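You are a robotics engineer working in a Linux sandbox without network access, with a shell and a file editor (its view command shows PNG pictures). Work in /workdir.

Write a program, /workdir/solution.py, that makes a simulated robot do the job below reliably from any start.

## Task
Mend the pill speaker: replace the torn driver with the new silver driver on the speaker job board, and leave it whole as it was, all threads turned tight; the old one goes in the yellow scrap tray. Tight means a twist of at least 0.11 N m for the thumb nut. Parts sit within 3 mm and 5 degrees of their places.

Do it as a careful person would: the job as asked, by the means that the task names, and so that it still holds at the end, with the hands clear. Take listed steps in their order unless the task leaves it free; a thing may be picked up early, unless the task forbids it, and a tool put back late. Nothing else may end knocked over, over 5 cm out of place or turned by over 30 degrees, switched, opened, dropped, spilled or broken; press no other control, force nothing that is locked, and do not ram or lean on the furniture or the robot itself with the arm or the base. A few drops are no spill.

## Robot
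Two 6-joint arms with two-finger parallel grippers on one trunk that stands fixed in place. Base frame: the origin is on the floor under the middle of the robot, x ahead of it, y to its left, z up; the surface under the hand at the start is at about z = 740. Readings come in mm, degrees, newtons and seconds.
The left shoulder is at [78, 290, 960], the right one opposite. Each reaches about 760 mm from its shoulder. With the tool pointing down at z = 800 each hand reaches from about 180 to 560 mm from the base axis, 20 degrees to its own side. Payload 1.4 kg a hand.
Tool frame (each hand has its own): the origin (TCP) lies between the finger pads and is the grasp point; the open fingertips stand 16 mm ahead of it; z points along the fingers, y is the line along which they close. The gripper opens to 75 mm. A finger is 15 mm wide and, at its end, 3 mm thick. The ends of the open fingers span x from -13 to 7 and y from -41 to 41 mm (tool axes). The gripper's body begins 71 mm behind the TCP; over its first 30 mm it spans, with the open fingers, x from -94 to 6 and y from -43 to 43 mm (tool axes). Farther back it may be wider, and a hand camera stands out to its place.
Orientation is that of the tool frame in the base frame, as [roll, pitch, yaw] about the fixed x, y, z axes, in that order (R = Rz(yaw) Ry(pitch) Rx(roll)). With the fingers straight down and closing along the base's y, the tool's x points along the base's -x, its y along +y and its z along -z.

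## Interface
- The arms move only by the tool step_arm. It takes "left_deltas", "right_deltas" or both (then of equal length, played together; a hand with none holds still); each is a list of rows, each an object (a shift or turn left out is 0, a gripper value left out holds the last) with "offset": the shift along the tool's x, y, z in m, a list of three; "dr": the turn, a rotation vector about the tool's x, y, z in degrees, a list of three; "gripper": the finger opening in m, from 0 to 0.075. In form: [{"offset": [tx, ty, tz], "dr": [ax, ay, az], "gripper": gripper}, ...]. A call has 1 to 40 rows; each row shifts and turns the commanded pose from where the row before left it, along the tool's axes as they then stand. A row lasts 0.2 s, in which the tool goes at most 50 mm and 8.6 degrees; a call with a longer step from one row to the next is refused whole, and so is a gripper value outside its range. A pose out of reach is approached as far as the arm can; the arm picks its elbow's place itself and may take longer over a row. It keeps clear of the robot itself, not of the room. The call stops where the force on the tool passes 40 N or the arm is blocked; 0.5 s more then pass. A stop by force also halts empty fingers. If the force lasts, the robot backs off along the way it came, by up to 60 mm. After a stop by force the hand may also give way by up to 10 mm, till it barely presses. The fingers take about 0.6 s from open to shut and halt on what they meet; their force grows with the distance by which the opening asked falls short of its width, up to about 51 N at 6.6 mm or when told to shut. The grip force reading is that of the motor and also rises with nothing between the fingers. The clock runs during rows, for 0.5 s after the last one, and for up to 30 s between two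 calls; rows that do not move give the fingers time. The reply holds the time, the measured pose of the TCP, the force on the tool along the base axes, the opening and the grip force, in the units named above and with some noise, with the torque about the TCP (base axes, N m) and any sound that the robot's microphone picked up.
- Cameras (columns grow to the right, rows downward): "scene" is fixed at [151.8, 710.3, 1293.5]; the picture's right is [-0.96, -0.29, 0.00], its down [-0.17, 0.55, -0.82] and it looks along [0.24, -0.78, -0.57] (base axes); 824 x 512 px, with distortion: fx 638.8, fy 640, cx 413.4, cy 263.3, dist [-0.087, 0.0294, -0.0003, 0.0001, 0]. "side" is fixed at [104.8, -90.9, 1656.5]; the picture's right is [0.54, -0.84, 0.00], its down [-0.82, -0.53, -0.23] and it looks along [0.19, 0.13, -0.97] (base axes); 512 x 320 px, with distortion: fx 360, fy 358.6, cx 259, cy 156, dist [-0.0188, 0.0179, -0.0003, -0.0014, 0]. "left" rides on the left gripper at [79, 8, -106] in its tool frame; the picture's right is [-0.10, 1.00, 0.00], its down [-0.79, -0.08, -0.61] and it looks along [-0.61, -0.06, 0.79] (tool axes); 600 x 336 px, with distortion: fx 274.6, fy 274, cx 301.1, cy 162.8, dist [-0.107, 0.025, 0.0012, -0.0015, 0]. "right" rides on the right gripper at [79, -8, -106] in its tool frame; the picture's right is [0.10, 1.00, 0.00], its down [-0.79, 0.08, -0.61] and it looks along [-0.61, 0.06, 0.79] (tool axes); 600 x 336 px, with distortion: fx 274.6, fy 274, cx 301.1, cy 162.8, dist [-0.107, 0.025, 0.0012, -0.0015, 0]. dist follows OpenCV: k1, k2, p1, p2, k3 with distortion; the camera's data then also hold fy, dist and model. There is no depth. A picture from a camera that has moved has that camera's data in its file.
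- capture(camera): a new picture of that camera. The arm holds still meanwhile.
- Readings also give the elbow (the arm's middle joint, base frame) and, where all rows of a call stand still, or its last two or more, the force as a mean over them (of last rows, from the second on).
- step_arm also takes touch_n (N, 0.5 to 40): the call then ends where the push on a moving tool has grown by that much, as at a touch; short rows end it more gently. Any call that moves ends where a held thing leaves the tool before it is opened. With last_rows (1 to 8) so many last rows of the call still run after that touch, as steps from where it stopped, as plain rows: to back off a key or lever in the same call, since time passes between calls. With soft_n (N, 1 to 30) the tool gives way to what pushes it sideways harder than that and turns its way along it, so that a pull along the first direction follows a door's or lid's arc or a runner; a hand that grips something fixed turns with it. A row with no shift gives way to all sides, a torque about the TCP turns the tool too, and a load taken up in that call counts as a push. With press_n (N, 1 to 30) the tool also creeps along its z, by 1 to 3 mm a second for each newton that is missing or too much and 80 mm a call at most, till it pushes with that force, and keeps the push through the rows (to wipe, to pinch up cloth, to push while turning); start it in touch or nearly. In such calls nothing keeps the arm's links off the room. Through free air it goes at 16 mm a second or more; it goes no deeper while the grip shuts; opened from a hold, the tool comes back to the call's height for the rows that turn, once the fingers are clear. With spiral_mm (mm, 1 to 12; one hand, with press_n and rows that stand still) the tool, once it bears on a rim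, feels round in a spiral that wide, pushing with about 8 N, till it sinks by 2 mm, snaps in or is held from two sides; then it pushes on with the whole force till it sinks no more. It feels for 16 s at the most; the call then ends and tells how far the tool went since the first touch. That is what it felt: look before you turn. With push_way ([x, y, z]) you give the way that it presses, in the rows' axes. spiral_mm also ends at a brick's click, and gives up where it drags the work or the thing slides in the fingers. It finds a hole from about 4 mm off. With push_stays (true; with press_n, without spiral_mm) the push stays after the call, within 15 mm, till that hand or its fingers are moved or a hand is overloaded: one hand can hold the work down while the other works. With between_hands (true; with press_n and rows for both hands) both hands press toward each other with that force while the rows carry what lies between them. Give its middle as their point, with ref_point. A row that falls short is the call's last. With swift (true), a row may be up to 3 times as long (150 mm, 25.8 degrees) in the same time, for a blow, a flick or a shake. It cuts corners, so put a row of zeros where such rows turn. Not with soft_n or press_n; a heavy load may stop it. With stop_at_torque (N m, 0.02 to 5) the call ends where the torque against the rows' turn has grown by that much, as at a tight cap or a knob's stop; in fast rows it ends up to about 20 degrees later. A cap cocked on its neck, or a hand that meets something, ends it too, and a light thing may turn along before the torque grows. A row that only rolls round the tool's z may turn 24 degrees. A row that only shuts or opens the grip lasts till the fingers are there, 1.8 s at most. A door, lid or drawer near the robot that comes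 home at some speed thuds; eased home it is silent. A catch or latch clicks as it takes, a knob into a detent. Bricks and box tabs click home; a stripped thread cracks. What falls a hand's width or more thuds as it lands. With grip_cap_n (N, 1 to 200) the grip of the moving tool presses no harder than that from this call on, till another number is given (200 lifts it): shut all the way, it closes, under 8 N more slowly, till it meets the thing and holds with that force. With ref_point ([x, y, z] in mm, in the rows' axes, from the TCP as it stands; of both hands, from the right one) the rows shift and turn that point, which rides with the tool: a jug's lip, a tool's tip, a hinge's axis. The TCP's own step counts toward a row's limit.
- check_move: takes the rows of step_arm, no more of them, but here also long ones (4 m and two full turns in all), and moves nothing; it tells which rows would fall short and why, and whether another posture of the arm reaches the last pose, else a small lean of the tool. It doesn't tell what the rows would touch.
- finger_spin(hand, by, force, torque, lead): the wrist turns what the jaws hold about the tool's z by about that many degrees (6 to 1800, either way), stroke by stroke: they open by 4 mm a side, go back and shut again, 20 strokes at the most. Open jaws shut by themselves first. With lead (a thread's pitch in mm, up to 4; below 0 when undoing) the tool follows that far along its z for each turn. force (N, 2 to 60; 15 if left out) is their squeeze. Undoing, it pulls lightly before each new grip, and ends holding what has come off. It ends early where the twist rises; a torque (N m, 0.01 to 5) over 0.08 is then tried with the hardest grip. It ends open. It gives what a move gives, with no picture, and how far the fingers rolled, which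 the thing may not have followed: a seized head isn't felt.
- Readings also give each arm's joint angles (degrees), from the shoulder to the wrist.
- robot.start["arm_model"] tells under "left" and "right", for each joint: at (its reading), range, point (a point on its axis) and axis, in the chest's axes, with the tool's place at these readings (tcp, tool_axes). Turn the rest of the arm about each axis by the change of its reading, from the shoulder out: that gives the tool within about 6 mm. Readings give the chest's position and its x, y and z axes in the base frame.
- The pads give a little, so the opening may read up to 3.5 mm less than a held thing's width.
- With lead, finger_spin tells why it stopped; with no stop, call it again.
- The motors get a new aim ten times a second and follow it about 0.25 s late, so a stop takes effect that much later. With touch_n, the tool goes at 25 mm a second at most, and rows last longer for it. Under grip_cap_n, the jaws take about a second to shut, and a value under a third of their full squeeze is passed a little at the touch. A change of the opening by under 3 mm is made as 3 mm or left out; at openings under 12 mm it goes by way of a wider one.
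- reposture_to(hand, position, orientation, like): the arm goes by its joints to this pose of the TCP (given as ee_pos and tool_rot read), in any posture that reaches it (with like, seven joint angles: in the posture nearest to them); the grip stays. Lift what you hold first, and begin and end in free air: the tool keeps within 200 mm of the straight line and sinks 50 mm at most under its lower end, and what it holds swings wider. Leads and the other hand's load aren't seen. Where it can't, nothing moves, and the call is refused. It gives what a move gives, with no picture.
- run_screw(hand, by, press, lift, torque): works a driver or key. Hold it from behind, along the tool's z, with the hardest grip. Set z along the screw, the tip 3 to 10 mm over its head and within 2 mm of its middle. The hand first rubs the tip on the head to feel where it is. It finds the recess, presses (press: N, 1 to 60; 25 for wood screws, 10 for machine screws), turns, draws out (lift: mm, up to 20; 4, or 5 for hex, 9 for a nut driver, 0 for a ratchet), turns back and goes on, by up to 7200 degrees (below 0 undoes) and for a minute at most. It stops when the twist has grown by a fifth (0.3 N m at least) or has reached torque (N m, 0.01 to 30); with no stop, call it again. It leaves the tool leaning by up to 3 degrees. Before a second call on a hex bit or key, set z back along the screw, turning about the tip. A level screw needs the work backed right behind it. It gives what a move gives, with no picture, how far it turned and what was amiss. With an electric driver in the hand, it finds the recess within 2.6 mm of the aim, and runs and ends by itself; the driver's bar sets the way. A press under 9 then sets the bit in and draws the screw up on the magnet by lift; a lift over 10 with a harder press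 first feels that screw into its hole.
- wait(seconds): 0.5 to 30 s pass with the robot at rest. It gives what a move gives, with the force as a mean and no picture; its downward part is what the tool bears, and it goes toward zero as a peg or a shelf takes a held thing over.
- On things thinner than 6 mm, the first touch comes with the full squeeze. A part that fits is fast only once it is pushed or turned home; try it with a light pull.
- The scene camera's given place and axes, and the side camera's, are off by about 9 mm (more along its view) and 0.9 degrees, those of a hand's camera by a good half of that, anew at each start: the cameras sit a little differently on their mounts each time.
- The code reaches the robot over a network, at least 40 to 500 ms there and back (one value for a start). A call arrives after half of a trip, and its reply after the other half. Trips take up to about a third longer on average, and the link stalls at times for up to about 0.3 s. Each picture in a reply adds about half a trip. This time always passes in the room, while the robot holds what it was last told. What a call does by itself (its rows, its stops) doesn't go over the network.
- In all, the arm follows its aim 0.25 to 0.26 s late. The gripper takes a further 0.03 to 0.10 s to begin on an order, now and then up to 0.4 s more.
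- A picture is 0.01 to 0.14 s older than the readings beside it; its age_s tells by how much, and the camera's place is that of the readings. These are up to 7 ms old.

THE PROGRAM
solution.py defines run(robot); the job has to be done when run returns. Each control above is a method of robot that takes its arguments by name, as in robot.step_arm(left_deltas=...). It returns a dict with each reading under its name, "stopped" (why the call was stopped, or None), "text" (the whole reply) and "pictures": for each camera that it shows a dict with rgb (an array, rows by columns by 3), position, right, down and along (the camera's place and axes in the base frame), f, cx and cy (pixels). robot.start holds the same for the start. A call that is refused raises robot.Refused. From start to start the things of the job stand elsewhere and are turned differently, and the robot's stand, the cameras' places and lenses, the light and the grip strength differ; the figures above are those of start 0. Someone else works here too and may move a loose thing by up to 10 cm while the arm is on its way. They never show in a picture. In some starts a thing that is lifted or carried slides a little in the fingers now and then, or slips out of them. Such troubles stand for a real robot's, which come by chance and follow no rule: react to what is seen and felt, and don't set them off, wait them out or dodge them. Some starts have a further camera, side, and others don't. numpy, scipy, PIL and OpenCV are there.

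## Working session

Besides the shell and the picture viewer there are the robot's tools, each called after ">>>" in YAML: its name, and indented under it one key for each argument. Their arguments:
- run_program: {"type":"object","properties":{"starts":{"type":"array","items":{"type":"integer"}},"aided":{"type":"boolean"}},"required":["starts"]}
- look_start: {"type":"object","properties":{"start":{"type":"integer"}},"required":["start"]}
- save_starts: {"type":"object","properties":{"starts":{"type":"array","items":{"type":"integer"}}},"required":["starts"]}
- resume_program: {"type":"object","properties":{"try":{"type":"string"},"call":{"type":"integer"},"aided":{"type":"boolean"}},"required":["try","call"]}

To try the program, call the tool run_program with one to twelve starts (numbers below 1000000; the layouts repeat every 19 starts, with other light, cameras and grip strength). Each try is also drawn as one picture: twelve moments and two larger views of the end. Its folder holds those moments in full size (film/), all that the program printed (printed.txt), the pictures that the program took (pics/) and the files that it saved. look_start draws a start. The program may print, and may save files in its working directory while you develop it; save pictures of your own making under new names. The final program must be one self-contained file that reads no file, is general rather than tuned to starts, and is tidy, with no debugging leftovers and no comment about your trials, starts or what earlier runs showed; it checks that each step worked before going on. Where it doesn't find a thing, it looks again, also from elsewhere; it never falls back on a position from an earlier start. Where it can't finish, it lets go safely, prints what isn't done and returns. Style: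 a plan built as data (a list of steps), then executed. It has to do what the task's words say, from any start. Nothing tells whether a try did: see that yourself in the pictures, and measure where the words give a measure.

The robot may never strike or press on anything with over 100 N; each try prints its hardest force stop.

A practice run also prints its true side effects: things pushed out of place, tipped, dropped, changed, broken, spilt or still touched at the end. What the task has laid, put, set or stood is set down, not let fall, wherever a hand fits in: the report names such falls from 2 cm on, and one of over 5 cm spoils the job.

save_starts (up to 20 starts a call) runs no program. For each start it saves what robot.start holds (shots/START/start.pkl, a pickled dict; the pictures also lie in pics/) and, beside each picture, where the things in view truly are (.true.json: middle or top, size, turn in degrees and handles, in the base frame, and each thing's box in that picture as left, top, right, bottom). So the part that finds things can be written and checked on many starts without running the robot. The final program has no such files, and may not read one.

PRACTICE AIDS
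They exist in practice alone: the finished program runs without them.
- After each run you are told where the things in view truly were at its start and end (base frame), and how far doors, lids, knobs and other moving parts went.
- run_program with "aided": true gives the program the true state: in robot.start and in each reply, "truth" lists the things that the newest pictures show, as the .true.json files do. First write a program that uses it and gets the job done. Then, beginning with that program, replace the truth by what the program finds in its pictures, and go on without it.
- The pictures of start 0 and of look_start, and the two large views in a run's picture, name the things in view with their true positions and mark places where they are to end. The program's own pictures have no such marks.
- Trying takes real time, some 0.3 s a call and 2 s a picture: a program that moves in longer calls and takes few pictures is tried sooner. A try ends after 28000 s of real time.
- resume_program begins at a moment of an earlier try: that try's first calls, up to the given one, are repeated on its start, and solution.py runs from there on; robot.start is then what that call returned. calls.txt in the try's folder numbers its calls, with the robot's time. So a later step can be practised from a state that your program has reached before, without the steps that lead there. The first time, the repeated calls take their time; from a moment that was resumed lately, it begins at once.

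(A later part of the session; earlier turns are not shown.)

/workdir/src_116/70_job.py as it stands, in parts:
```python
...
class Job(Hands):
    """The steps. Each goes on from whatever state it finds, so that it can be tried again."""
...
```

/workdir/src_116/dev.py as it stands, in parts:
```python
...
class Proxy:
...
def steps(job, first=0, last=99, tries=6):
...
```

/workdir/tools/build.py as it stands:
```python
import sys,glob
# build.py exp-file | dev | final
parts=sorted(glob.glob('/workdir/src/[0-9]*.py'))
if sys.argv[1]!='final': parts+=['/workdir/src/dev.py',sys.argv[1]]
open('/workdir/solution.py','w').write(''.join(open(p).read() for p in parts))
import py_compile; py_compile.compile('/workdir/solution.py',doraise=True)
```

>>> run_program:
  starts: [110,111,112,113,114,115,116,117,118,119,120,121]

```text
start 110: the program ran to its end; ended at 1413 s after 714 calls; force stops 0; side effects: none; picture: runs/116_start110/film.png
truly, at the start (base frame, mm): pill speaker housing middle [489.0, 148.0, 776.0], turned -72.0 degrees; silver driver middle [382.0, 339.0, 762.0], turned -101.0 degrees; pill speaker grille middle [489.0, 148.0, 790.0], turned -72.0 degrees; yellow scrap tray top [453.0, -131.0, 753.0], turned 88.0 degrees; parts rest middle [305.0, 109.0, 756.0], turned -92.0 degrees; speaker job board middle [400.0, 106.0, 744.0], turned -92.0 degrees; scrap tray middle [453.0, -131.0, 759.0], turned -92.0 degrees; solder reel middle [281.0, -290.0, 754.0], turned -85.0 degrees; solder reel middle [281.0, -376.0, 754.0], turned -94.0 degrees; speaker leaflet middle [725.0, 62.0, 873.0], turned -87.0 degrees
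truly, at the end (base frame, mm): pill speaker housing middle [477.0, 153.0, 776.0], turned -73.0 degrees; pill speaker grille middle [477.0, 153.0, 790.0], turned -73.0 degrees; torn driver middle [449.0, -128.0, 766.0], turned -91.0 degrees; yellow scrap tray top [453.0, -131.0, 753.0], turned 88.0 degrees; solder reel middle [281.0, -290.0, 754.0], turned -85.0 degrees; solder reel middle [281.0, -376.0, 754.0], turned -94.0 degrees; flux tin middle [281.0, -460.0, 755.0], turned -90.0 degrees; parts rest middle [305.0, 109.0, 756.0], turned -92.0 degrees; speaker job board middle [400.0, 106.0, 744.0], turned -92.0 degrees; scrap tray middle [453.0, -131.0, 759.0], turned -92.0 degrees; wooden caddy middle [521.0, -380.0, 762.0], turned -90.0 degrees
find where the cameras sit on the hands
find the speaker
find the board, the tray and the new driver
bring the speaker within reach of both arms
pull the grille off
unscrew the first thumb nut
unscrew the second thumb nut
take the clamp plate out
take the gasket out
see which driver is torn
put the torn driver into the scrap tray
put the new driver in
put the gasket back
put the clamp plate back
screw the second thumb nut tight
screw the first thumb nut tight
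see that the second thumb nut is still tight
    trouble: the speaker isn't where it was
press the grille on
    trouble: the left arm stopped in row 6 (left hand): the held thing left the tool
stand the speaker where it was
take the hands clear
the speaker is mended

start 111: the program ran to its end; ended at 1375 s after 626 calls; force stops 0; side effects: none; picture: runs/116_start111/film.png
truly, at the start (base frame, mm): pill speaker housing middle [273.0, 263.0, 776.0], turned -83.0 degrees; silver driver middle [367.0, 139.0, 762.0], turned -5.0 degrees; pill speaker grille middle [273.0, 263.0, 790.0], turned -83.0 degrees; yellow scrap tray top [412.0, -80.0, 753.0], turned 53.0 degrees; parts rest middle [246.0, 87.0, 756.0], turned -89.0 degrees; speaker job board middle [341.0, 88.0, 744.0], turned -89.0 degrees; scrap tray middle [412.0, -80.0, 759.0], turned -127.0 degrees; solder reel middle [231.0, -290.0, 754.0], turned -85.0 degrees; speaker leaflet middle [653.0, 75.0, 873.0], turned -90.0 degrees; blue cloth middle [647.0, 434.0, 762.0], its own corners [[666.0, 372.0, 741.0], [586.0, 341.0, 758.0], [618.0, 497.0, 741.0], [788.0, 389.0, 760.0]], 19% lying open
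truly, at the end (base frame, mm): pill speaker housing middle [271.0, 260.0, 776.0], turned -83.0 degrees; silver driver middle [265.0, 307.0, 775.0], turned -173.0 degrees; pill speaker grille middle [271.0, 260.0, 790.0], turned -83.0 degrees; torn driver middle [411.0, -75.0, 766.0], turned -127.0 degrees; yellow scrap tray top [412.0, -80.0, 753.0], turned 53.0 degrees; solder reel middle [231.0, -290.0, 754.0], turned -85.0 degrees; solder reel middle [231.0, -376.0, 754.0], turned -94.0 degrees; flux tin middle [231.0, -460.0, 755.0], turned -90.0 degrees; wooden caddy middle [471.0, -380.0, 762.0], turned -90.0 degrees; parts rest middle [247.0, 87.0, 756.0], turned -89.0 degrees; speaker job board middle [342.0, 88.0, 744.0], turned -89.0 degrees; scrap tray middle [412.0, -80.0, 759.0], turned -127.0 degrees; blue cloth middle [647.0, 434.0, 762.0], its own corners [[666.0, 372.0, 741.0], [586.0, 341.0, 758.0], [618.0, 497.0, 741.0], [788.0, 389.0, 760.0]], 19% lying open
find where the cameras sit on the hands
find the speaker
find the board, the tray and the new driver
bring the speaker within reach of both arms
pull the grille off
unscrew the first thumb nut
unscrew the second thumb nut
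take the clamp plate out
take the gasket out
see which driver is torn
put the torn driver into the scrap tray
put the new driver in
put the gasket back
put the clamp plate back
screw the second thumb nut tight
screw the first thumb nut tight
see that the second thumb nut is still tight
press the grille on
    trouble: the left arm stopped in row 6 (left hand): the held thing left the tool
stand the speaker where it was
take the hands clear
the speaker is mended

start 112: the program ran to its end; ended at 1492 s after 633 calls; force stops 0; side effects: none; picture: runs/116_start112/film.png
truly, at the start (base frame, mm): pill speaker housing middle [469.0, -21.0, 776.0], turned -104.0 degrees; silver driver middle [468.0, 266.0, 762.0], turned -127.0 degrees; pill speaker grille middle [469.0, -21.0, 790.0], turned -104.0 degrees; yellow scrap tray top [469.0, -231.0, 753.0], turned 91.0 degrees; scrap tray middle [469.0, -231.0, 759.0], turned -89.0 degrees; solder reel middle [281.0, -390.0, 754.0], turned -85.0 degrees; parts rest middle [312.0, 3.0, 756.0], turned -89.0 degrees; speaker job board middle [407.0, 4.0, 744.0], turned -89.0 degrees; solder reel middle [281.0, -476.0, 754.0], turned -94.0 degrees; wooden caddy middle [521.0, -480.0, 762.0], turned -90.0 degrees; yellow knob middle [379.0, 760.0, 749.0], turned -94.0 degrees; flux tin middle [281.0, -560.0, 755.0], turned -90.0 degrees; speaker leaflet middle [708.0, -44.0, 873.0], turned -86.0 degrees; blue knob middle [444.0, 790.0, 749.0], turned -94.0 degrees; relay middle [514.0, 755.0, 757.0], turned -86.0 degrees
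truly, at the end (base frame, mm): pill speaker housing middle [463.0, -18.0, 776.0], turned -104.0 degrees; silver driver middle [476.0, 29.0, 775.0], turned -15.0 degrees; pill speaker grille middle [463.0, -18.0, 790.0], turned -104.0 degrees; torn driver middle [466.0, -228.0, 766.0], turned -90.0 degrees; yellow scrap tray top [470.0, -231.0, 753.0], turned 91.0 degrees; solder reel middle [281.0, -390.0, 754.0], turned -85.0 degrees; solder reel middle [281.0, -476.0, 754.0], turned -94.0 degrees; scrap tray middle [470.0, -231.0, 759.0], turned -89.0 degrees; flux tin middle [281.0, -560.0, 755.0], turned -90.0 degrees; wooden caddy middle [521.0, -480.0, 762.0], turned -90.0 degrees; parts rest middle [312.0, 3.0, 756.0], turned -89.0 degrees; speaker job board middle [407.0, 4.0, 744.0], turned -89.0 degrees
find where the cameras sit on the hands
find the speaker
find the board, the tray and the new driver
bring the speaker within reach of both arms
pull the grille off
unscrew the first thumb nut
unscrew the second thumb nut
take the clamp plate out
take the gasket out
see which driver is torn
put the torn driver into the scrap tray
put the new driver in
put the gasket back
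put the clamp plate back
screw the second thumb nut tight
screw the first thumb nut tight
see that the second thumb nut is still tight
press the grille on
stand the speaker where it was
take the hands clear
the speaker is mended

start 113: the program ran to its end; ended at 1666 s after 648 calls; force stops 0; side effects: none; picture: runs/116_start113/film.png
truly, at the start (base frame, mm): pill speaker housing middle [422.0, 134.0, 776.0], turned -74.0 degrees; silver driver middle [435.0, 399.0, 762.0], turned 168.0 degrees; pill speaker grille middle [422.0, 134.0, 790.0], turned -74.0 degrees; yellow scrap tray top [378.0, -89.0, 753.0], turned 90.0 degrees; scrap tray middle [378.0, -89.0, 759.0], turned -90.0 degrees; parts rest middle [223.0, 147.0, 756.0], turned -90.0 degrees; speaker job board middle [318.0, 146.0, 744.0], turned -90.0 degrees; solder reel middle [181.0, -240.0, 754.0], turned -85.0 degrees; solder reel middle [181.0, -326.0, 754.0], turned -94.0 degrees; speaker leaflet middle [623.0, 139.0, 873.0], turned -90.0 degrees; wooden caddy middle [421.0, -330.0, 762.0], turned -90.0 degrees; flux tin middle [181.0, -410.0, 755.0], turned -90.0 degrees
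truly, at the end (base frame, mm): pill speaker housing middle [423.0, 135.0, 776.0], turned -74.0 degrees; silver driver middle [410.0, 181.0, 775.0], turned 106.0 degrees; pill speaker grille middle [423.0, 135.0, 790.0], turned -74.0 degrees; torn driver middle [375.0, -88.0, 766.0], turned -151.0 degrees; yellow scrap tray top [379.0, -89.0, 753.0], turned 90.0 degrees; solder reel middle [181.0, -326.0, 754.0], turned -94.0 degrees; flux tin middle [181.0, -410.0, 755.0], turned -90.0 degrees; solder reel middle [181.0, -240.0, 754.0], turned -85.0 degrees; wooden caddy middle [421.0, -330.0, 762.0], turned -90.0 degrees; parts rest middle [224.0, 147.0, 756.0], turned -90.0 degrees; speaker job board middle [319.0, 147.0, 744.0], turned -90.0 degrees; scrap tray middle [379.0, -89.0, 759.0], turned -90.0 degrees; speaker leaflet middle [623.0, 139.0, 873.0], turned -90.0 degrees; blue cloth middle [597.0, 484.0, 762.0], its own corners [[616.0, 422.0, 741.0], [536.0, 391.0, 758.0], [568.0, 547.0, 741.0], [738.0, 439.0, 760.0]], 19% lying open
find where the cameras sit on the hands
find the speaker
find the board, the tray and the new driver
bring the speaker within reach of both arms
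pull the grille off
unscrew the first thumb nut
unscrew the second thumb nut
take the clamp plate out
take the gasket out
see which driver is torn
put the torn driver into the scrap tray
put the new driver in
put the gasket back
put the clamp plate back
    trouble: the plate isn't where it was
screw the second thumb nut tight
screw the first thumb nut tight
see that the second thumb nut is still tight
press the grille on
stand the speaker where it was
take the hands clear
the speaker is mended

start 114: the program ran to its end; ended at 1561 s after 668 calls; force stops 0; side effects: none; picture: runs/116_start114/film.png
truly, at the start (base frame, mm): pill speaker housing middle [405.0, 91.0, 776.0], turned -109.0 degrees; silver driver middle [323.0, 259.0, 762.0], turned -83.0 degrees; pill speaker grille middle [405.0, 91.0, 790.0], turned -109.0 degrees; yellow scrap tray top [291.0, -118.0, 753.0], turned 148.0 degrees; scrap tray middle [291.0, -118.0, 759.0], turned -32.0 degrees; parts rest middle [220.0, 44.0, 756.0], turned -89.0 degrees; speaker job board middle [315.0, 46.0, 744.0], turned -89.0 degrees; solder reel middle [181.0, -340.0, 754.0], turned -85.0 degrees; yellow knob middle [279.0, 810.0, 749.0], turned -94.0 degrees; speaker leaflet middle [612.0, 62.0, 873.0], turned -90.0 degrees; relay middle [414.0, 805.0, 757.0], turned -86.0 degrees; blue knob middle [344.0, 840.0, 749.0], turned -94.0 degrees; solder reel middle [181.0, -426.0, 754.0], turned -94.0 degrees; blue cloth middle [597.0, 384.0, 762.0], its own corners [[616.0, 322.0, 741.0], [536.0, 292.0, 758.0], [568.0, 447.0, 741.0], [738.0, 339.0, 760.0]], 19% lying open; red terminal nut middle [264.0, 875.0, 748.0], turned -89.0 degrees
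truly, at the end (base frame, mm): pill speaker housing middle [397.0, 94.0, 776.0], turned -110.0 degrees; silver driver middle [414.0, 139.0, 775.0], turned -111.0 degrees; pill speaker grille middle [397.0, 94.0, 790.0], turned -110.0 degrees; torn driver middle [294.0, -113.0, 766.0], turned -153.0 degrees; yellow scrap tray top [292.0, -118.0, 753.0], turned 148.0 degrees; solder reel middle [181.0, -340.0, 754.0], turned -85.0 degrees; wooden caddy middle [421.0, -430.0, 762.0], turned -90.0 degrees; scrap tray middle [292.0, -118.0, 759.0], turned -32.0 degrees; parts rest middle [220.0, 44.0, 756.0], turned -89.0 degrees; speaker job board middle [315.0, 46.0, 744.0], turned -89.0 degrees; blue cloth middle [597.0, 384.0, 762.0], its own corners [[616.0, 322.0, 741.0], [536.0, 292.0, 758.0], [568.0, 447.0, 741.0], [738.0, 339.0, 760.0]], 19% lying open; speaker leaflet middle [612.0, 62.0, 873.0], turned -90.0 degrees
find where the cameras sit on the hands
find the speaker
find the board, the tray and the new driver
bring the speaker within reach of both arms
pull the grille off
unscrew the first thumb nut
unscrew the second thumb nut
take the clamp plate out
take the gasket out
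see which driver is torn
put the torn driver into the scrap tray
put the new driver in
put the gasket back
put the clamp plate back
screw the second thumb nut tight
    trouble: the second nut isn't where it was
screw the first thumb nut tight
see that the second thumb nut is still tight
press the grille on
stand the speaker where it was
take the hands clear
the speaker is mended

start 115: the program ran to its end; ended at 1281 s after 634 calls; force stops 0; side effects: none; picture: runs/116_start115/film.png
truly, at the start (base frame, mm): pill speaker housing middle [526.0, 89.0, 776.0], turned -63.0 degrees; silver driver middle [494.0, 327.0, 762.0], turned -148.0 degrees; pill speaker grille middle [526.0, 89.0, 790.0], turned -63.0 degrees; yellow scrap tray top [521.0, -138.0, 753.0], turned 90.0 degrees; parts rest middle [368.0, 98.0, 756.0], turned -90.0 degrees; speaker job board middle [463.0, 97.0, 744.0], turned -90.0 degrees; solder reel middle [331.0, -290.0, 754.0], turned -85.0 degrees; scrap tray middle [521.0, -138.0, 759.0], turned -90.0 degrees; solder reel middle [331.0, -376.0, 754.0], turned -94.0 degrees
truly, at the end (base frame, mm): pill speaker housing middle [525.0, 89.0, 776.0], turned -62.0 degrees; silver driver middle [503.0, 132.0, 775.0], turned -62.0 degrees; pill speaker grille middle [525.0, 89.0, 790.0], turned -62.0 degrees; torn driver middle [519.0, -129.0, 766.0], turned -90.0 degrees; yellow scrap tray top [522.0, -138.0, 753.0], turned 90.0 degrees; solder reel middle [331.0, -290.0, 754.0], turned -85.0 degrees; solder reel middle [331.0, -376.0, 754.0], turned -94.0 degrees; flux tin middle [331.0, -460.0, 755.0], turned -90.0 degrees; parts rest middle [368.0, 98.0, 756.0], turned -90.0 degrees; speaker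 job board middle [463.0, 97.0, 744.0], turned -90.0 degrees; scrap tray middle [522.0, -138.0, 759.0], turned -90.0 degrees; wooden caddy middle [571.0, -380.0, 762.0], turned -90.0 degrees
find where the cameras sit on the hands
find the speaker
find the board, the tray and the new driver
bring the speaker within reach of both arms
pull the grille off
unscrew the first thumb nut
unscrew the second thumb nut
take the clamp plate out
take the gasket out
see which driver is torn
put the torn driver into the scrap tray
put the new driver in
put the gasket back
put the clamp plate back
screw the second thumb nut tight
screw the first thumb nut tight
see that the second thumb nut is still tight
press the grille on
stand the speaker where it was
take the hands clear
the speaker is mended

start 116: the program ran to its end; ended at 1407 s after 635 calls; force stops 0; side effects: none; picture: runs/116_start116/film.png
truly, at the start (base frame, mm): pill speaker housing middle [447.0, 82.0, 776.0], turned -104.0 degrees; silver driver middle [299.0, 217.0, 762.0], turned -39.0 degrees; pill speaker grille middle [447.0, 82.0, 790.0], turned -104.0 degrees; yellow scrap tray top [454.0, -115.0, 753.0], turned -135.0 degrees; parts rest middle [264.0, 46.0, 756.0], turned -92.0 degrees; speaker job board middle [359.0, 43.0, 744.0], turned -92.0 degrees; scrap tray middle [454.0, -115.0, 759.0], turned 45.0 degrees; solder reel middle [231.0, -340.0, 754.0], turned -85.0 degrees; solder reel middle [231.0, -426.0, 754.0], turned -94.0 degrees; speaker leaflet middle [677.0, 7.0, 873.0], turned -92.0 degrees; wooden caddy middle [471.0, -430.0, 762.0], turned -90.0 degrees
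truly, at the end (base frame, mm): pill speaker housing middle [446.0, 83.0, 776.0], turned -104.0 degrees; silver driver middle [458.0, 130.0, 775.0], turned 166.0 degrees; pill speaker grille middle [446.0, 83.0, 790.0], turned -104.0 degrees; torn driver middle [458.0, -121.0, 766.0], turned -74.0 degrees; yellow scrap tray top [454.0, -115.0, 753.0], turned -135.0 degrees; solder reel middle [231.0, -340.0, 754.0], turned -85.0 degrees; solder reel middle [231.0, -426.0, 754.0], turned -94.0 degrees; flux tin middle [231.0, -510.0, 755.0], turned -90.0 degrees; wooden caddy middle [471.0, -430.0, 762.0], turned -90.0 degrees; parts rest middle [264.0, 46.0, 756.0], turned -92.0 degrees; scrap tray middle [454.0, -115.0, 759.0], turned 45.0 degrees; speaker job board middle [359.0, 43.0, 744.0], turned -92.0 degrees; blue cloth middle [647.0, 384.0, 762.0], its own corners [[666.0, 322.0, 741.0], [586.0, 292.0, 758.0], [618.0, 447.0, 741.0], [788.0, 339.0, 760.0]], 19% lying open
find where the cameras sit on the hands
find the speaker
find the board, the tray and the new driver
bring the speaker within reach of both arms
pull the grille off
unscrew the first thumb nut
unscrew the second thumb nut
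take the clamp plate out
take the gasket out
see which driver is torn
put the torn driver into the scrap tray
put the new driver in
put the gasket back
put the clamp plate back
screw the second thumb nut tight
screw the first thumb nut tight
see that the second thumb nut is still tight
press the grille on
stand the speaker where it was
take the hands clear
the speaker is mended

start 117: the program ran to its end; ended at 1421 s after 670 calls; force stops 0; side effects: none; picture: runs/116_start117/film.png
truly, at the start (base frame, mm): pill speaker housing middle [501.0, 98.0, 776.0], turned -69.0 degrees; silver driver middle [461.0, 424.0, 762.0], turned -14.0 degrees; pill speaker grille middle [501.0, 98.0, 790.0], turned -69.0 degrees; yellow scrap tray top [509.0, -87.0, 753.0], turned 89.0 degrees; parts rest middle [358.0, 151.0, 756.0], turned -91.0 degrees; speaker job board middle [453.0, 149.0, 744.0], turned -91.0 degrees; solder reel middle [331.0, -240.0, 754.0], turned -85.0 degrees; scrap tray middle [509.0, -87.0, 759.0], turned -91.0 degrees; solder reel middle [331.0, -326.0, 754.0], turned -94.0 degrees; flux tin middle [331.0, -410.0, 755.0], turned -90.0 degrees
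truly, at the end (base frame, mm): pill speaker housing middle [500.0, 100.0, 776.0], turned -69.0 degrees; silver driver middle [482.0, 145.0, 775.0], turned 111.0 degrees; pill speaker grille middle [500.0, 100.0, 790.0], turned -69.0 degrees; torn driver middle [507.0, -81.0, 766.0], turned -91.0 degrees; yellow scrap tray top [509.0, -87.0, 753.0], turned 89.0 degrees; solder reel middle [331.0, -326.0, 754.0], turned -94.0 degrees; solder reel middle [331.0, -240.0, 754.0], turned -85.0 degrees; flux tin middle [331.0, -410.0, 755.0], turned -90.0 degrees; parts rest middle [358.0, 151.0, 756.0], turned -91.0 degrees; speaker job board middle [453.0, 149.0, 744.0], turned -91.0 degrees; wooden caddy middle [571.0, -330.0, 762.0], turned -90.0 degrees; scrap tray middle [509.0, -87.0, 759.0], turned -91.0 degrees
find where the cameras sit on the hands
find the speaker
find the board, the tray and the new driver
bring the speaker within reach of both arms
pull the grille off
unscrew the first thumb nut
unscrew the second thumb nut
take the clamp plate out
take the gasket out
see which driver is torn
put the torn driver into the scrap tray
put the new driver in
put the gasket back
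put the clamp plate back
screw the second thumb nut tight
screw the first thumb nut tight
    trouble: the fingers missed the first nut
see that the second thumb nut is still tight
press the grille on
stand the speaker where it was
take the hands clear
the speaker is mended

start 118: the program ran to its end; ended at 1247 s after 628 calls; force stops 0; side effects: none; picture: runs/116_start118/film.png
truly, at the start (base frame, mm): pill speaker housing middle [508.0, 34.0, 776.0], turned -96.0 degrees; silver driver middle [382.0, 114.0, 762.0], turned 41.0 degrees; pill speaker grille middle [508.0, 34.0, 790.0], turned -96.0 degrees; yellow scrap tray top [411.0, -195.0, 753.0], turned -60.0 degrees; scrap tray middle [411.0, -195.0, 759.0], turned 120.0 degrees; parts rest middle [310.0, -5.0, 756.0], turned -91.0 degrees; speaker job board middle [405.0, -7.0, 744.0], turned -91.0 degrees; solder reel middle [281.0, -390.0, 754.0], turned -85.0 degrees; solder reel middle [281.0, -476.0, 754.0], turned -94.0 degrees; yellow knob middle [379.0, 760.0, 749.0], turned -94.0 degrees; speaker leaflet middle [710.0, -66.0, 873.0], turned -96.0 degrees
truly, at the end (base frame, mm): pill speaker housing middle [503.0, 35.0, 776.0], turned -96.0 degrees; silver driver middle [508.0, 82.0, 775.0], turned -6.0 degrees; pill speaker grille middle [503.0, 35.0, 790.0], turned -96.0 degrees; torn driver middle [409.0, -197.0, 766.0], turned 117.0 degrees; yellow scrap tray top [411.0, -195.0, 753.0], turned -60.0 degrees; solder reel middle [281.0, -390.0, 754.0], turned -85.0 degrees; solder reel middle [281.0, -476.0, 754.0], turned -94.0 degrees; scrap tray middle [411.0, -195.0, 759.0], turned 120.0 degrees; flux tin middle [281.0, -560.0, 755.0], turned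 -90.0 degrees; wooden caddy middle [521.0, -480.0, 762.0], turned -90.0 degrees; parts rest middle [310.0, -5.0, 756.0], turned -91.0 degrees; speaker job board middle [405.0, -7.0, 744.0], turned -91.0 degrees
find where the cameras sit on the hands
find the speaker
find the board, the tray and the new driver
bring the speaker within reach of both arms
pull the grille off
unscrew the first thumb nut
unscrew the second thumb nut
take the clamp plate out
take the gasket out
see which driver is torn
put the torn driver into the scrap tray
put the new driver in
put the gasket back
put the clamp plate back
screw the second thumb nut tight
screw the first thumb nut tight
see that the second thumb nut is still tight
press the grille on
stand the speaker where it was
take the hands clear
the speaker is mended

start 119: the program ran to its end; ended at 1341 s after 615 calls; force stops 0; side effects: none; picture: runs/116_start119/film.png
truly, at the start (base frame, mm): pill speaker housing middle [450.0, 127.0, 776.0], turned -66.0 degrees; silver driver middle [466.0, 360.0, 762.0], turned 80.0 degrees; pill speaker grille middle [450.0, 127.0, 790.0], turned -66.0 degrees; yellow scrap tray top [420.0, -82.0, 753.0], turned 91.0 degrees; parts rest middle [261.0, 150.0, 756.0], turned -89.0 degrees; speaker job board middle [356.0, 152.0, 744.0], turned -89.0 degrees; solder reel middle [231.0, -240.0, 754.0], turned -85.0 degrees; scrap tray middle [420.0, -82.0, 759.0], turned -89.0 degrees; solder reel middle [231.0, -326.0, 754.0], turned -94.0 degrees; flux tin middle [231.0, -410.0, 755.0], turned -90.0 degrees; wooden caddy middle [471.0, -330.0, 762.0], turned -90.0 degrees; speaker leaflet middle [684.0, 19.0, 873.0], turned -91.0 degrees
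truly, at the end (base frame, mm): pill speaker housing middle [450.0, 129.0, 776.0], turned -65.0 degrees; silver driver middle [430.0, 173.0, 775.0], turned 25.0 degrees; pill speaker grille middle [450.0, 129.0, 790.0], turned -65.0 degrees; torn driver middle [412.0, -83.0, 766.0], turned -148.0 degrees; yellow scrap tray top [421.0, -82.0, 753.0], turned 91.0 degrees; solder reel middle [231.0, -326.0, 754.0], turned -94.0 degrees; solder reel middle [231.0, -240.0, 754.0], turned -85.0 degrees; flux tin middle [231.0, -410.0, 755.0], turned -90.0 degrees; parts rest middle [261.0, 150.0, 756.0], turned -89.0 degrees; speaker job board middle [356.0, 152.0, 744.0], turned -89.0 degrees; wooden caddy middle [471.0, -330.0, 762.0], turned -90.0 degrees; scrap tray middle [421.0, -82.0, 759.0], turned -89.0 degrees
find where the cameras sit on the hands
find the speaker
find the board, the tray and the new driver
bring the speaker within reach of both arms
pull the grille off
unscrew the first thumb nut
unscrew the second thumb nut
take the clamp plate out
take the gasket out
see which driver is torn
put the torn driver into the scrap tray
put the new driver in
put the gasket back
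put the clamp plate back
screw the second thumb nut tight
screw the first thumb nut tight
see that the second thumb nut is still tight
press the grille on
stand the speaker where it was
take the hands clear
the speaker is mended

start 120: the program ran to its end; ended at 1658 s after 648 calls; force stops 0; side effects: none; picture: runs/116_start120/film.png
truly, at the start (base frame, mm): pill speaker housing middle [521.0, 153.0, 776.0], turned -102.0 degrees; silver driver middle [417.0, 238.0, 762.0], turned -165.0 degrees; pill speaker grille middle [521.0, 153.0, 790.0], turned -102.0 degrees; yellow scrap tray top [521.0, -95.0, 753.0], turned 90.0 degrees; parts rest middle [366.0, 140.0, 756.0], turned -90.0 degrees; solder reel middle [331.0, -240.0, 754.0], turned -85.0 degrees; speaker job board middle [461.0, 140.0, 744.0], turned -90.0 degrees; scrap tray middle [521.0, -95.0, 759.0], turned -90.0 degrees; solder reel middle [331.0, -326.0, 754.0], turned -94.0 degrees; flux tin middle [331.0, -410.0, 755.0], turned -90.0 degrees
truly, at the end (base frame, mm): pill speaker housing middle [462.0, 144.0, 776.0], turned -104.0 degrees; silver driver middle [475.0, 190.0, 775.0], turned 165.0 degrees; pill speaker grille middle [462.0, 144.0, 790.0], turned -104.0 degrees; torn driver middle [520.0, -92.0, 766.0], turned 29.0 degrees; yellow scrap tray top [521.0, -95.0, 753.0], turned 90.0 degrees; solder reel middle [331.0, -326.0, 754.0], turned -94.0 degrees; solder reel middle [331.0, -240.0, 754.0], turned -85.0 degrees; flux tin middle [331.0, -410.0, 755.0], turned -90.0 degrees; parts rest middle [364.0, 141.0, 756.0], turned -90.0 degrees; speaker job board middle [461.0, 140.0, 744.0], turned -90.0 degrees; wooden caddy middle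 [571.0, -330.0, 762.0], turned -90.0 degrees; scrap tray middle [521.0, -95.0, 759.0], turned -90.0 degrees
find where the cameras sit on the hands
find the speaker
find the board, the tray and the new driver
bring the speaker within reach of both arms
pull the grille off
unscrew the first thumb nut
unscrew the second thumb nut
take the clamp plate out
take the gasket out
see which driver is torn
put the torn driver into the scrap tray
put the new driver in
put the gasket back
put the clamp plate back
screw the second thumb nut tight
screw the first thumb nut tight
see that the second thumb nut is still tight
press the grille on
stand the speaker where it was
take the hands clear
the speaker is mended

start 121: the program ran to its end; ended at 1359 s after 564 calls; force stops 0; side effects: none; picture: runs/116_start121/film.png
truly, at the start (base frame, mm): pill speaker housing middle [375.0, 89.0, 776.0], turned -95.0 degrees; silver driver middle [279.0, 300.0, 762.0], turned -154.0 degrees; pill speaker grille middle [375.0, 89.0, 790.0], turned -95.0 degrees; yellow scrap tray top [298.0, -128.0, 753.0], turned 173.0 degrees; scrap tray middle [298.0, -128.0, 759.0], turned -7.0 degrees; speaker job board middle [312.0, 50.0, 744.0], turned -90.0 degrees; parts rest middle [217.0, 50.0, 756.0], turned -90.0 degrees; speaker leaflet middle [611.0, 50.0, 873.0], turned -85.0 degrees; solder reel middle [181.0, -340.0, 754.0], turned -85.0 degrees; solder reel middle [181.0, -426.0, 754.0], turned -94.0 degrees
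truly, at the end (base frame, mm): pill speaker housing middle [370.0, 88.0, 776.0], turned -95.0 degrees; silver driver middle [375.0, 136.0, 775.0], turned -4.0 degrees; pill speaker grille middle [370.0, 88.0, 790.0], turned -95.0 degrees; torn driver middle [299.0, -127.0, 766.0], turned 23.0 degrees; yellow scrap tray top [298.0, -128.0, 753.0], turned 173.0 degrees; solder reel middle [181.0, -340.0, 754.0], turned -85.0 degrees; solder reel middle [181.0, -426.0, 754.0], turned -94.0 degrees; wooden caddy middle [421.0, -430.0, 762.0], turned -90.0 degrees; scrap tray middle [298.0, -128.0, 759.0], turned -7.0 degrees; flux tin middle [181.0, -510.0, 755.0], turned -90.0 degrees; parts rest middle [217.0, 50.0, 756.0], turned -90.0 degrees; speaker job board middle [312.0, 50.0, 744.0], turned -90.0 degrees; blue cloth middle [597.0, 384.0, 762.0], its own corners [[616.0, 322.0, 741.0], [536.0, 291.0, 758.0], [568.0, 447.0, 741.0], [738.0, 339.0, 760.0]], 19% lying open
find where the cameras sit on the hands
find the speaker
find the board, the tray and the new driver
bring the speaker within reach of both arms
pull the grille off
unscrew the first thumb nut
unscrew the second thumb nut
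take the clamp plate out
take the gasket out
see which driver is torn
put the torn driver into the scrap tray
put the new driver in
put the gasket back
put the clamp plate back
screw the second thumb nut tight
screw the first thumb nut tight
see that the second thumb nut is still tight
press the grille on
stand the speaker where it was
take the hands clear
the speaker is mended
```

```bash
cd /workdir
cat tools/ps.py; for s in 110 111 120; do ls runs/116_start$s/pics | grep png | tail -62 | tr '\n' ' ' | sed 's/_left.png/l/g; s/_right.png/r/g'; echo; echo; done
```

```text
import sys,glob,cv2,numpy as np
run,cols,scale=sys.argv[1],int(sys.argv[2]),float(sys.argv[3]); ims=[]
for n in sys.argv[4:]:
    f=glob.glob('/workdir/runs/%s/pics/%03d_*.png'%(run,int(n)))[0]; im=cv2.resize(cv2.imread(f),None,fx=scale,fy=scale,interpolation=cv2.INTER_CUBIC if scale>1 else cv2.INTER_AREA)
    cv2.putText(im,n,(3,16),0,.6,(0,255,255),2); ims.append(im)
while len(ims)%cols: ims.append(ims[0]*0)
cv2.imwrite('/workdir/tmp/a.png',np.vstack([np.hstack(ims[i:i+cols]) for i in range(0,len(ims),cols)]))
570l 577l 581l 584l 587l 590l 593l 596l 600l 603l 606l 610l 614l 616l 618l 627l 629l 637r 639r 642l 644l 646l 648l 650l 652l 655r 657r 659r 661r 663r 666l 668l 680l 682l 686l 689l 697r 700l 702l 704l 706l 708l 710l 712l 715l 718r 720r 722r 724r 726r 729l 731l 734l 737l 739l 744l 756l 759l 761l 764l 767l 772l 

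464l 467l 470l 473l 477l 480l 483l 486l 489l 494l 498l 506l 508l 511l 514l 517l 524l 528l 531l 534l 537l 540l 544l 547l 550l 553l 557l 562l 564l 573l 575l 577l 589l 591l 593l 596l 605r 608l 610l 612l 614l 616l 618l 620l 622l 625r 627r 629r 631r 633r 637l 639l 642l 645l 647l 654l 666l 668l 671l 675l 678l 684l 

432l 439l 453l 455l 458l 462l 465l 470l 477l 484l 493l 495l 497l 500l 503l 512l 519l 526l 530l 534l 537l 540l 543l 546l 549l 553l 556l 560l 564l 566l 568l 576l 579l 582l 585l 588l 596l 603l 610l 614l 617l 620l 623l 626l 629l 633l 636l 639l 643l 647l 649l 657l 659l 661l 674l 676l 679l 682l 685l 687l 695l 708l 
```

View /workdir/runs/116_start120/film.png

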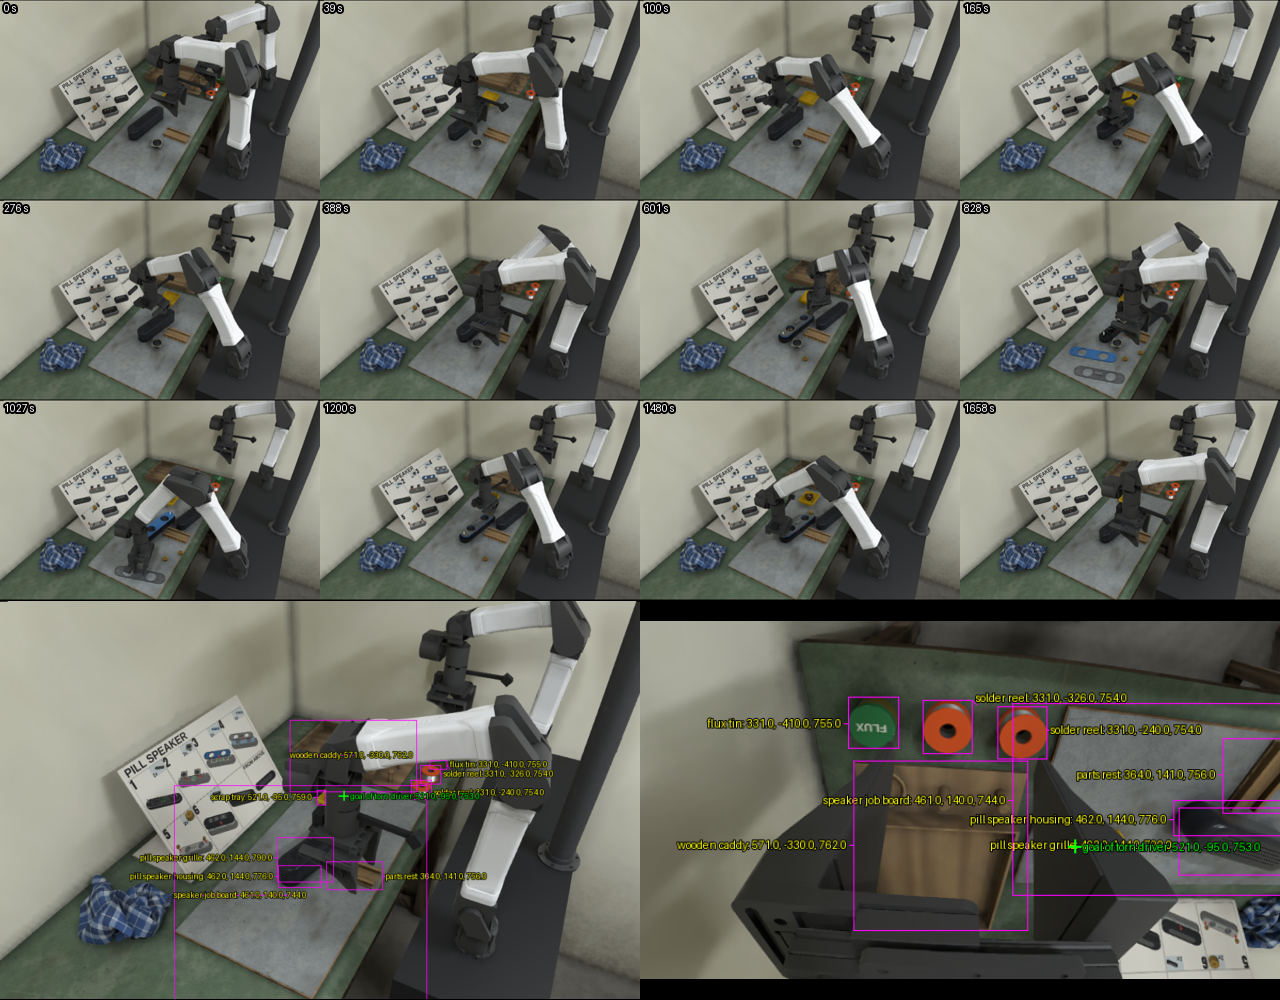

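```bash
cd /workdir && ls runs/116_start120/film | head -20; python - <<'EOF'
import cv2,glob,numpy as np
fs=sorted(glob.glob('/workdir/runs/116_start120/film/*'))
ims=[cv2.imread(f) for f in fs[:3]+[fs[11]]]
print([i.shape for i in ims])
ims=[i[170:480,200:560] for i in ims]
cv2.imwrite('/workdir/tmp/b.png',np.hstack(ims))
EOF
python tools/ps.py 116_start111 4 0.6 577 589 591 593 596 605 608 637 642 645 647 654 && cp tmp/a.png tmp/c.png; python tools/ps.py 116_start110 4 0.6 627 629 666 668 680 682 686 689 697 700 734 737 739 744 756 759
```

```text
00_0s.png
01_39s.png
02_100s.png
03_165s.png
04_276s.png
05_388s.png
06_601s.png
07_828s.png
08_1027s.png
09_1200s.png
10_1480s.png
11_1658s.png
[(400, 640, 3), (400, 640, 3), (400, 640, 3), (400, 640, 3)]
```

View /workdir/tmp/b.png

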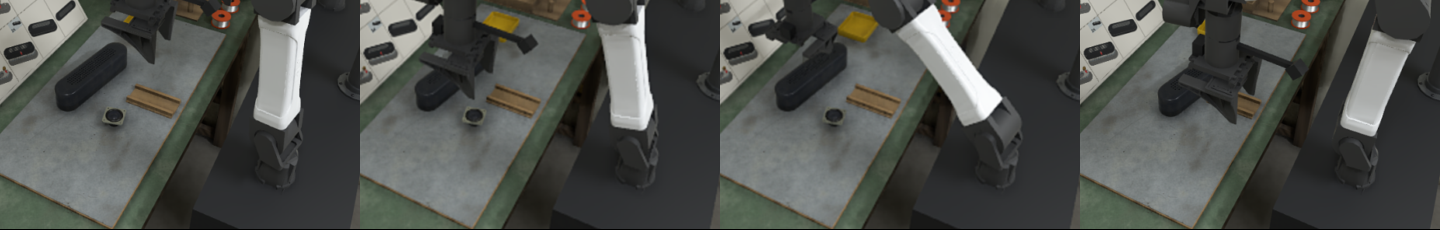

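View /workdir/tmp/a.png

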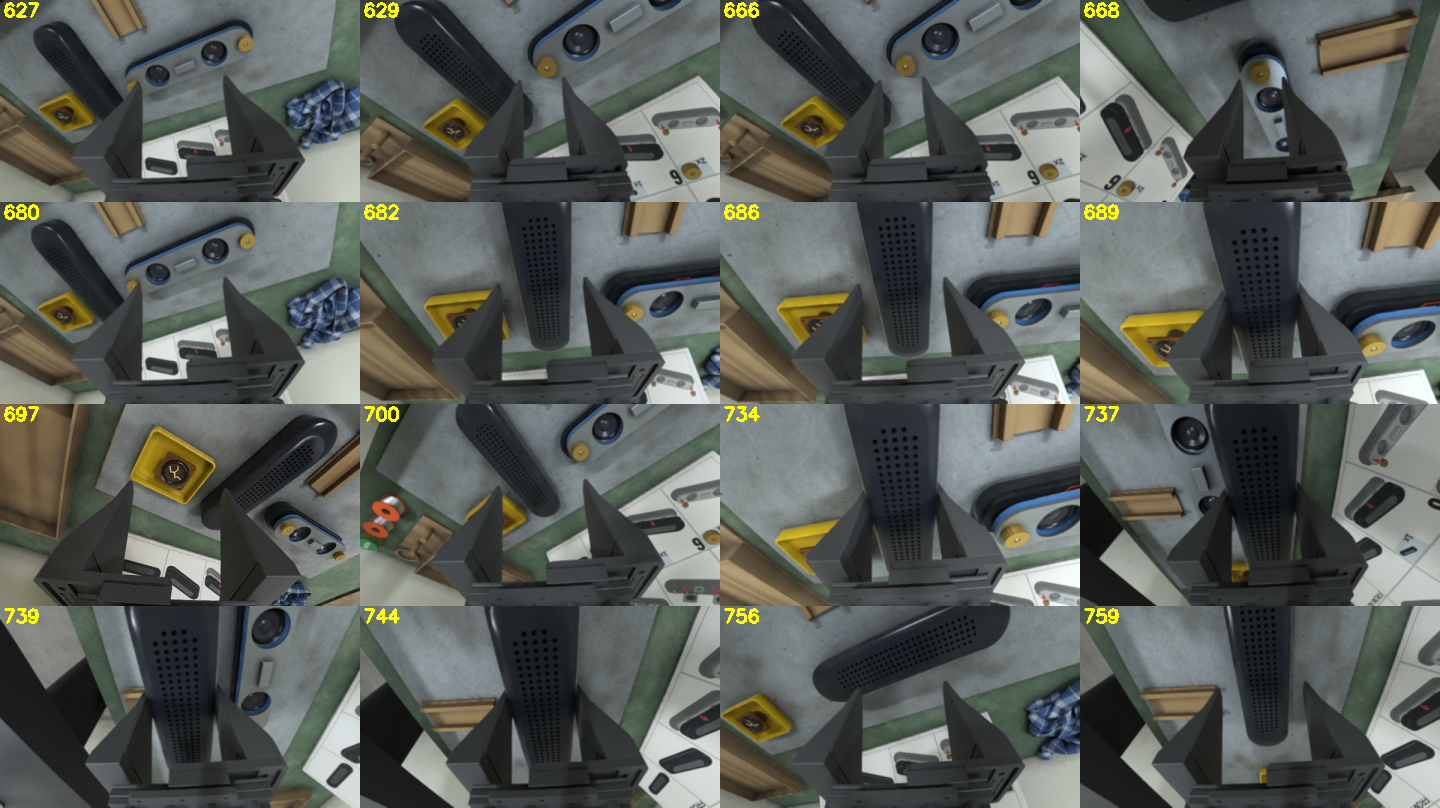

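View /workdir/tmp/c.png

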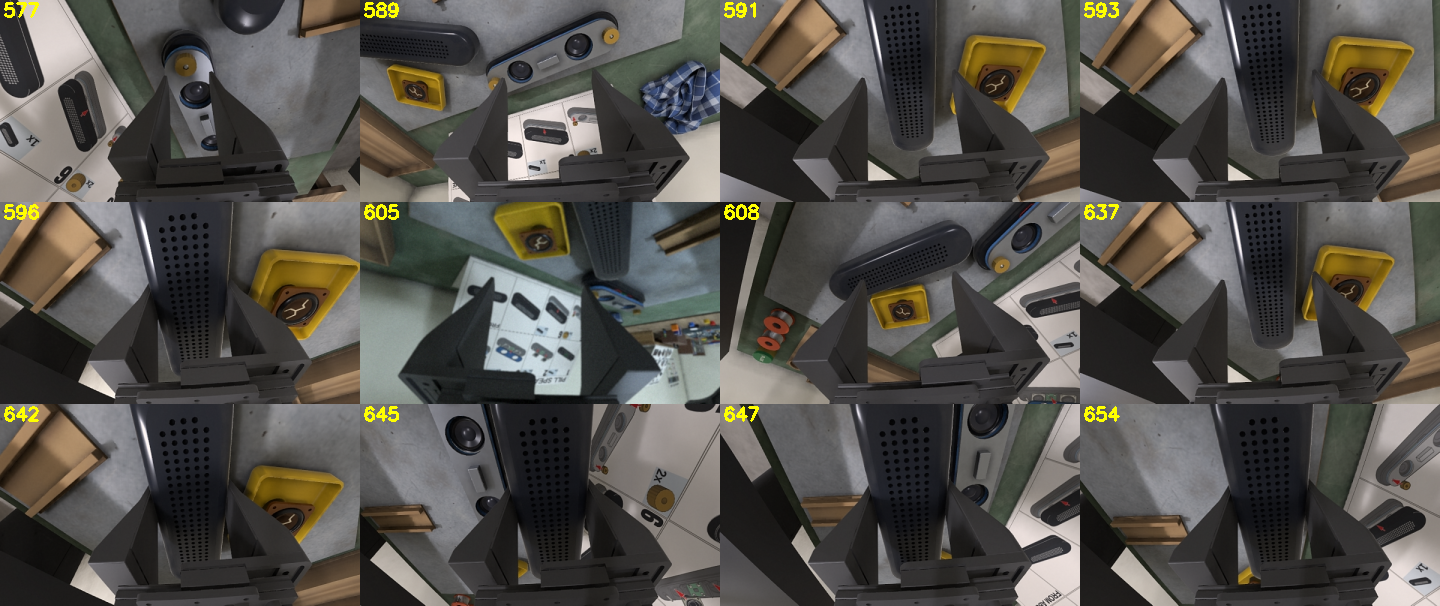

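```bash
cd /workdir && ls runs/116_start120/pics | grep png | sed -n 9,52p | tr '\n' ' ' | sed 's/_left.png/l/g; s/_right.png/r/g'; echo; sed -n '40,100p' runs/116_start120/calls.txt | awk '{printf "%s:%s%s ", $1, int($2), substr($4,1,1)}'
```

```text
014r 016r 019r 021r 025l 028l 030l 033l 035l 038l 041l 043l 046l 048l 051l 054l 056l 059l 062l 064l 067l 070l 072l 075l 078l 080l 084l 087l 095l 097l 100l 102l 104l 107l 110r 113r 115r 119r 122r 124r 126r 129r 132l 135l 
40:75c 41:79s 42:80c 43:83s 44:84c 45:91s 46:92c 47:100s 48:100c 49:105s 50:105c 51:108s 52:109c 53:112s 54:112c 55:115s 56:115c 57:120s 58:120c 59:147s 60:148c 61:151s 62:151c 63:155s 64:157s 65:157c 66:160s 67:162s 68:163c 69:165s 70:167s 71:170s 72:173s 73:174s 74:175c 75:180s 76:180c 77:184s 78:185c 79:188s 80:189c 81:193s 82:194c 83:198s 84:198c 85:202s 86:206s 87:207c 88:212s 89:212c 90:215s 91:216c 92:219s 93:220r 94:222s 95:222c 96:227s 97:227c 98:231s 99:231c 100:234s 
```

```bash
cd /workdir && python tools/ps.py 116_start120 4 0.55 25 28 64 67 78 80 84 87 95 97 100 708
```

```text
(no output)
```

View /workdir/tmp/a.png

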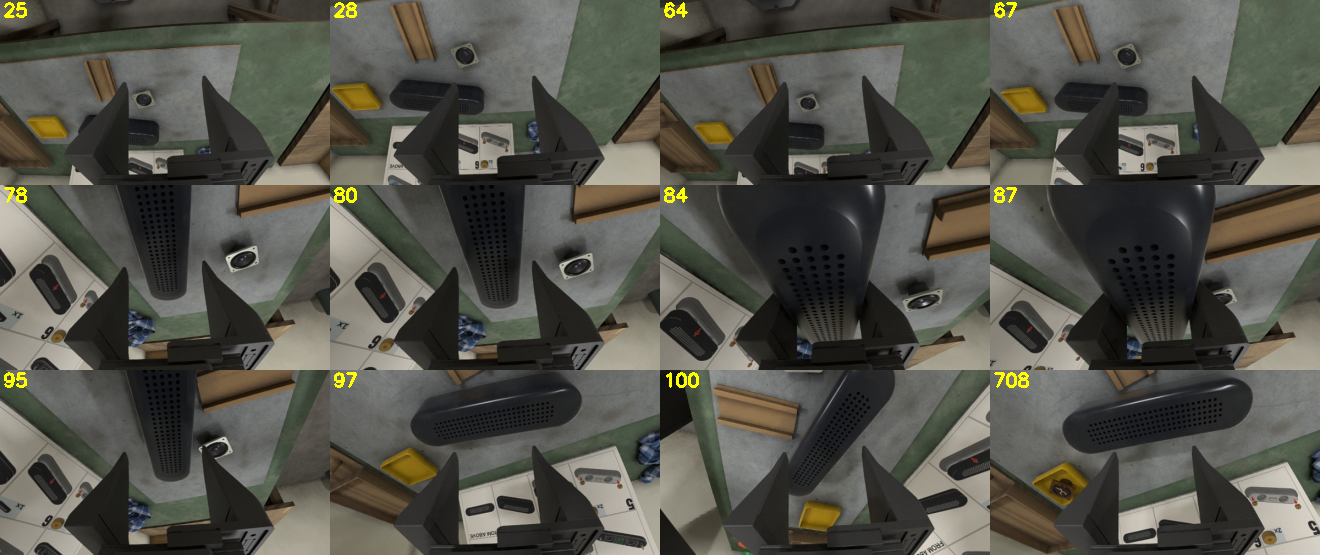

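```bash
cd /workdir && cat > exp/e55.py <<'EOF'
def run(robot):
    b = Job(Proxy(robot))
    steps(b, 0, 4, tries=2)
EOF
python tools/build.py exp/e55.py
```

```text
(no output)
```

>>> run_program:
  starts: [120]
  aided: true

```text
start 120: the program ran to its end; ended at 391 s after 169 calls; force stops 0; side effects: none; picture: runs/117_start120/film.png
truly, at the start (base frame, mm): pill speaker housing middle [521.0, 153.0, 776.0], turned -102.0 degrees; silver driver middle [417.0, 238.0, 762.0], turned -165.0 degrees; pill speaker grille middle [521.0, 153.0, 790.0], turned -102.0 degrees; yellow scrap tray top [521.0, -95.0, 753.0], turned 90.0 degrees; parts rest middle [366.0, 140.0, 756.0], turned -90.0 degrees; solder reel middle [331.0, -240.0, 754.0], turned -85.0 degrees; speaker job board middle [461.0, 140.0, 744.0], turned -90.0 degrees; scrap tray middle [521.0, -95.0, 759.0], turned -90.0 degrees; solder reel middle [331.0, -326.0, 754.0], turned -94.0 degrees; flux tin middle [331.0, -410.0, 755.0], turned -90.0 degrees
truly, at the end (base frame, mm): pill speaker housing middle [469.0, 143.0, 776.0], turned -105.0 degrees; silver driver middle [417.0, 238.0, 762.0], turned -165.0 degrees; pill speaker grille middle [469.0, 143.0, 790.0], turned -105.0 degrees; yellow scrap tray top [521.0, -95.0, 753.0], turned 90.0 degrees; parts rest middle [366.0, 140.0, 756.0], turned -90.0 degrees; solder reel middle [331.0, -240.0, 754.0], turned -85.0 degrees; scrap tray middle [521.0, -95.0, 759.0], turned -90.0 degrees; speaker job board middle [461.0, 140.0, 744.0], turned -90.0 degrees; solder reel middle [331.0, -326.0, 754.0], turned -94.0 degrees; flux tin middle [331.0, -410.0, 755.0], turned -90.0 degrees
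    trouble: the right arm is held back
DONE call 169 t 389.7
```

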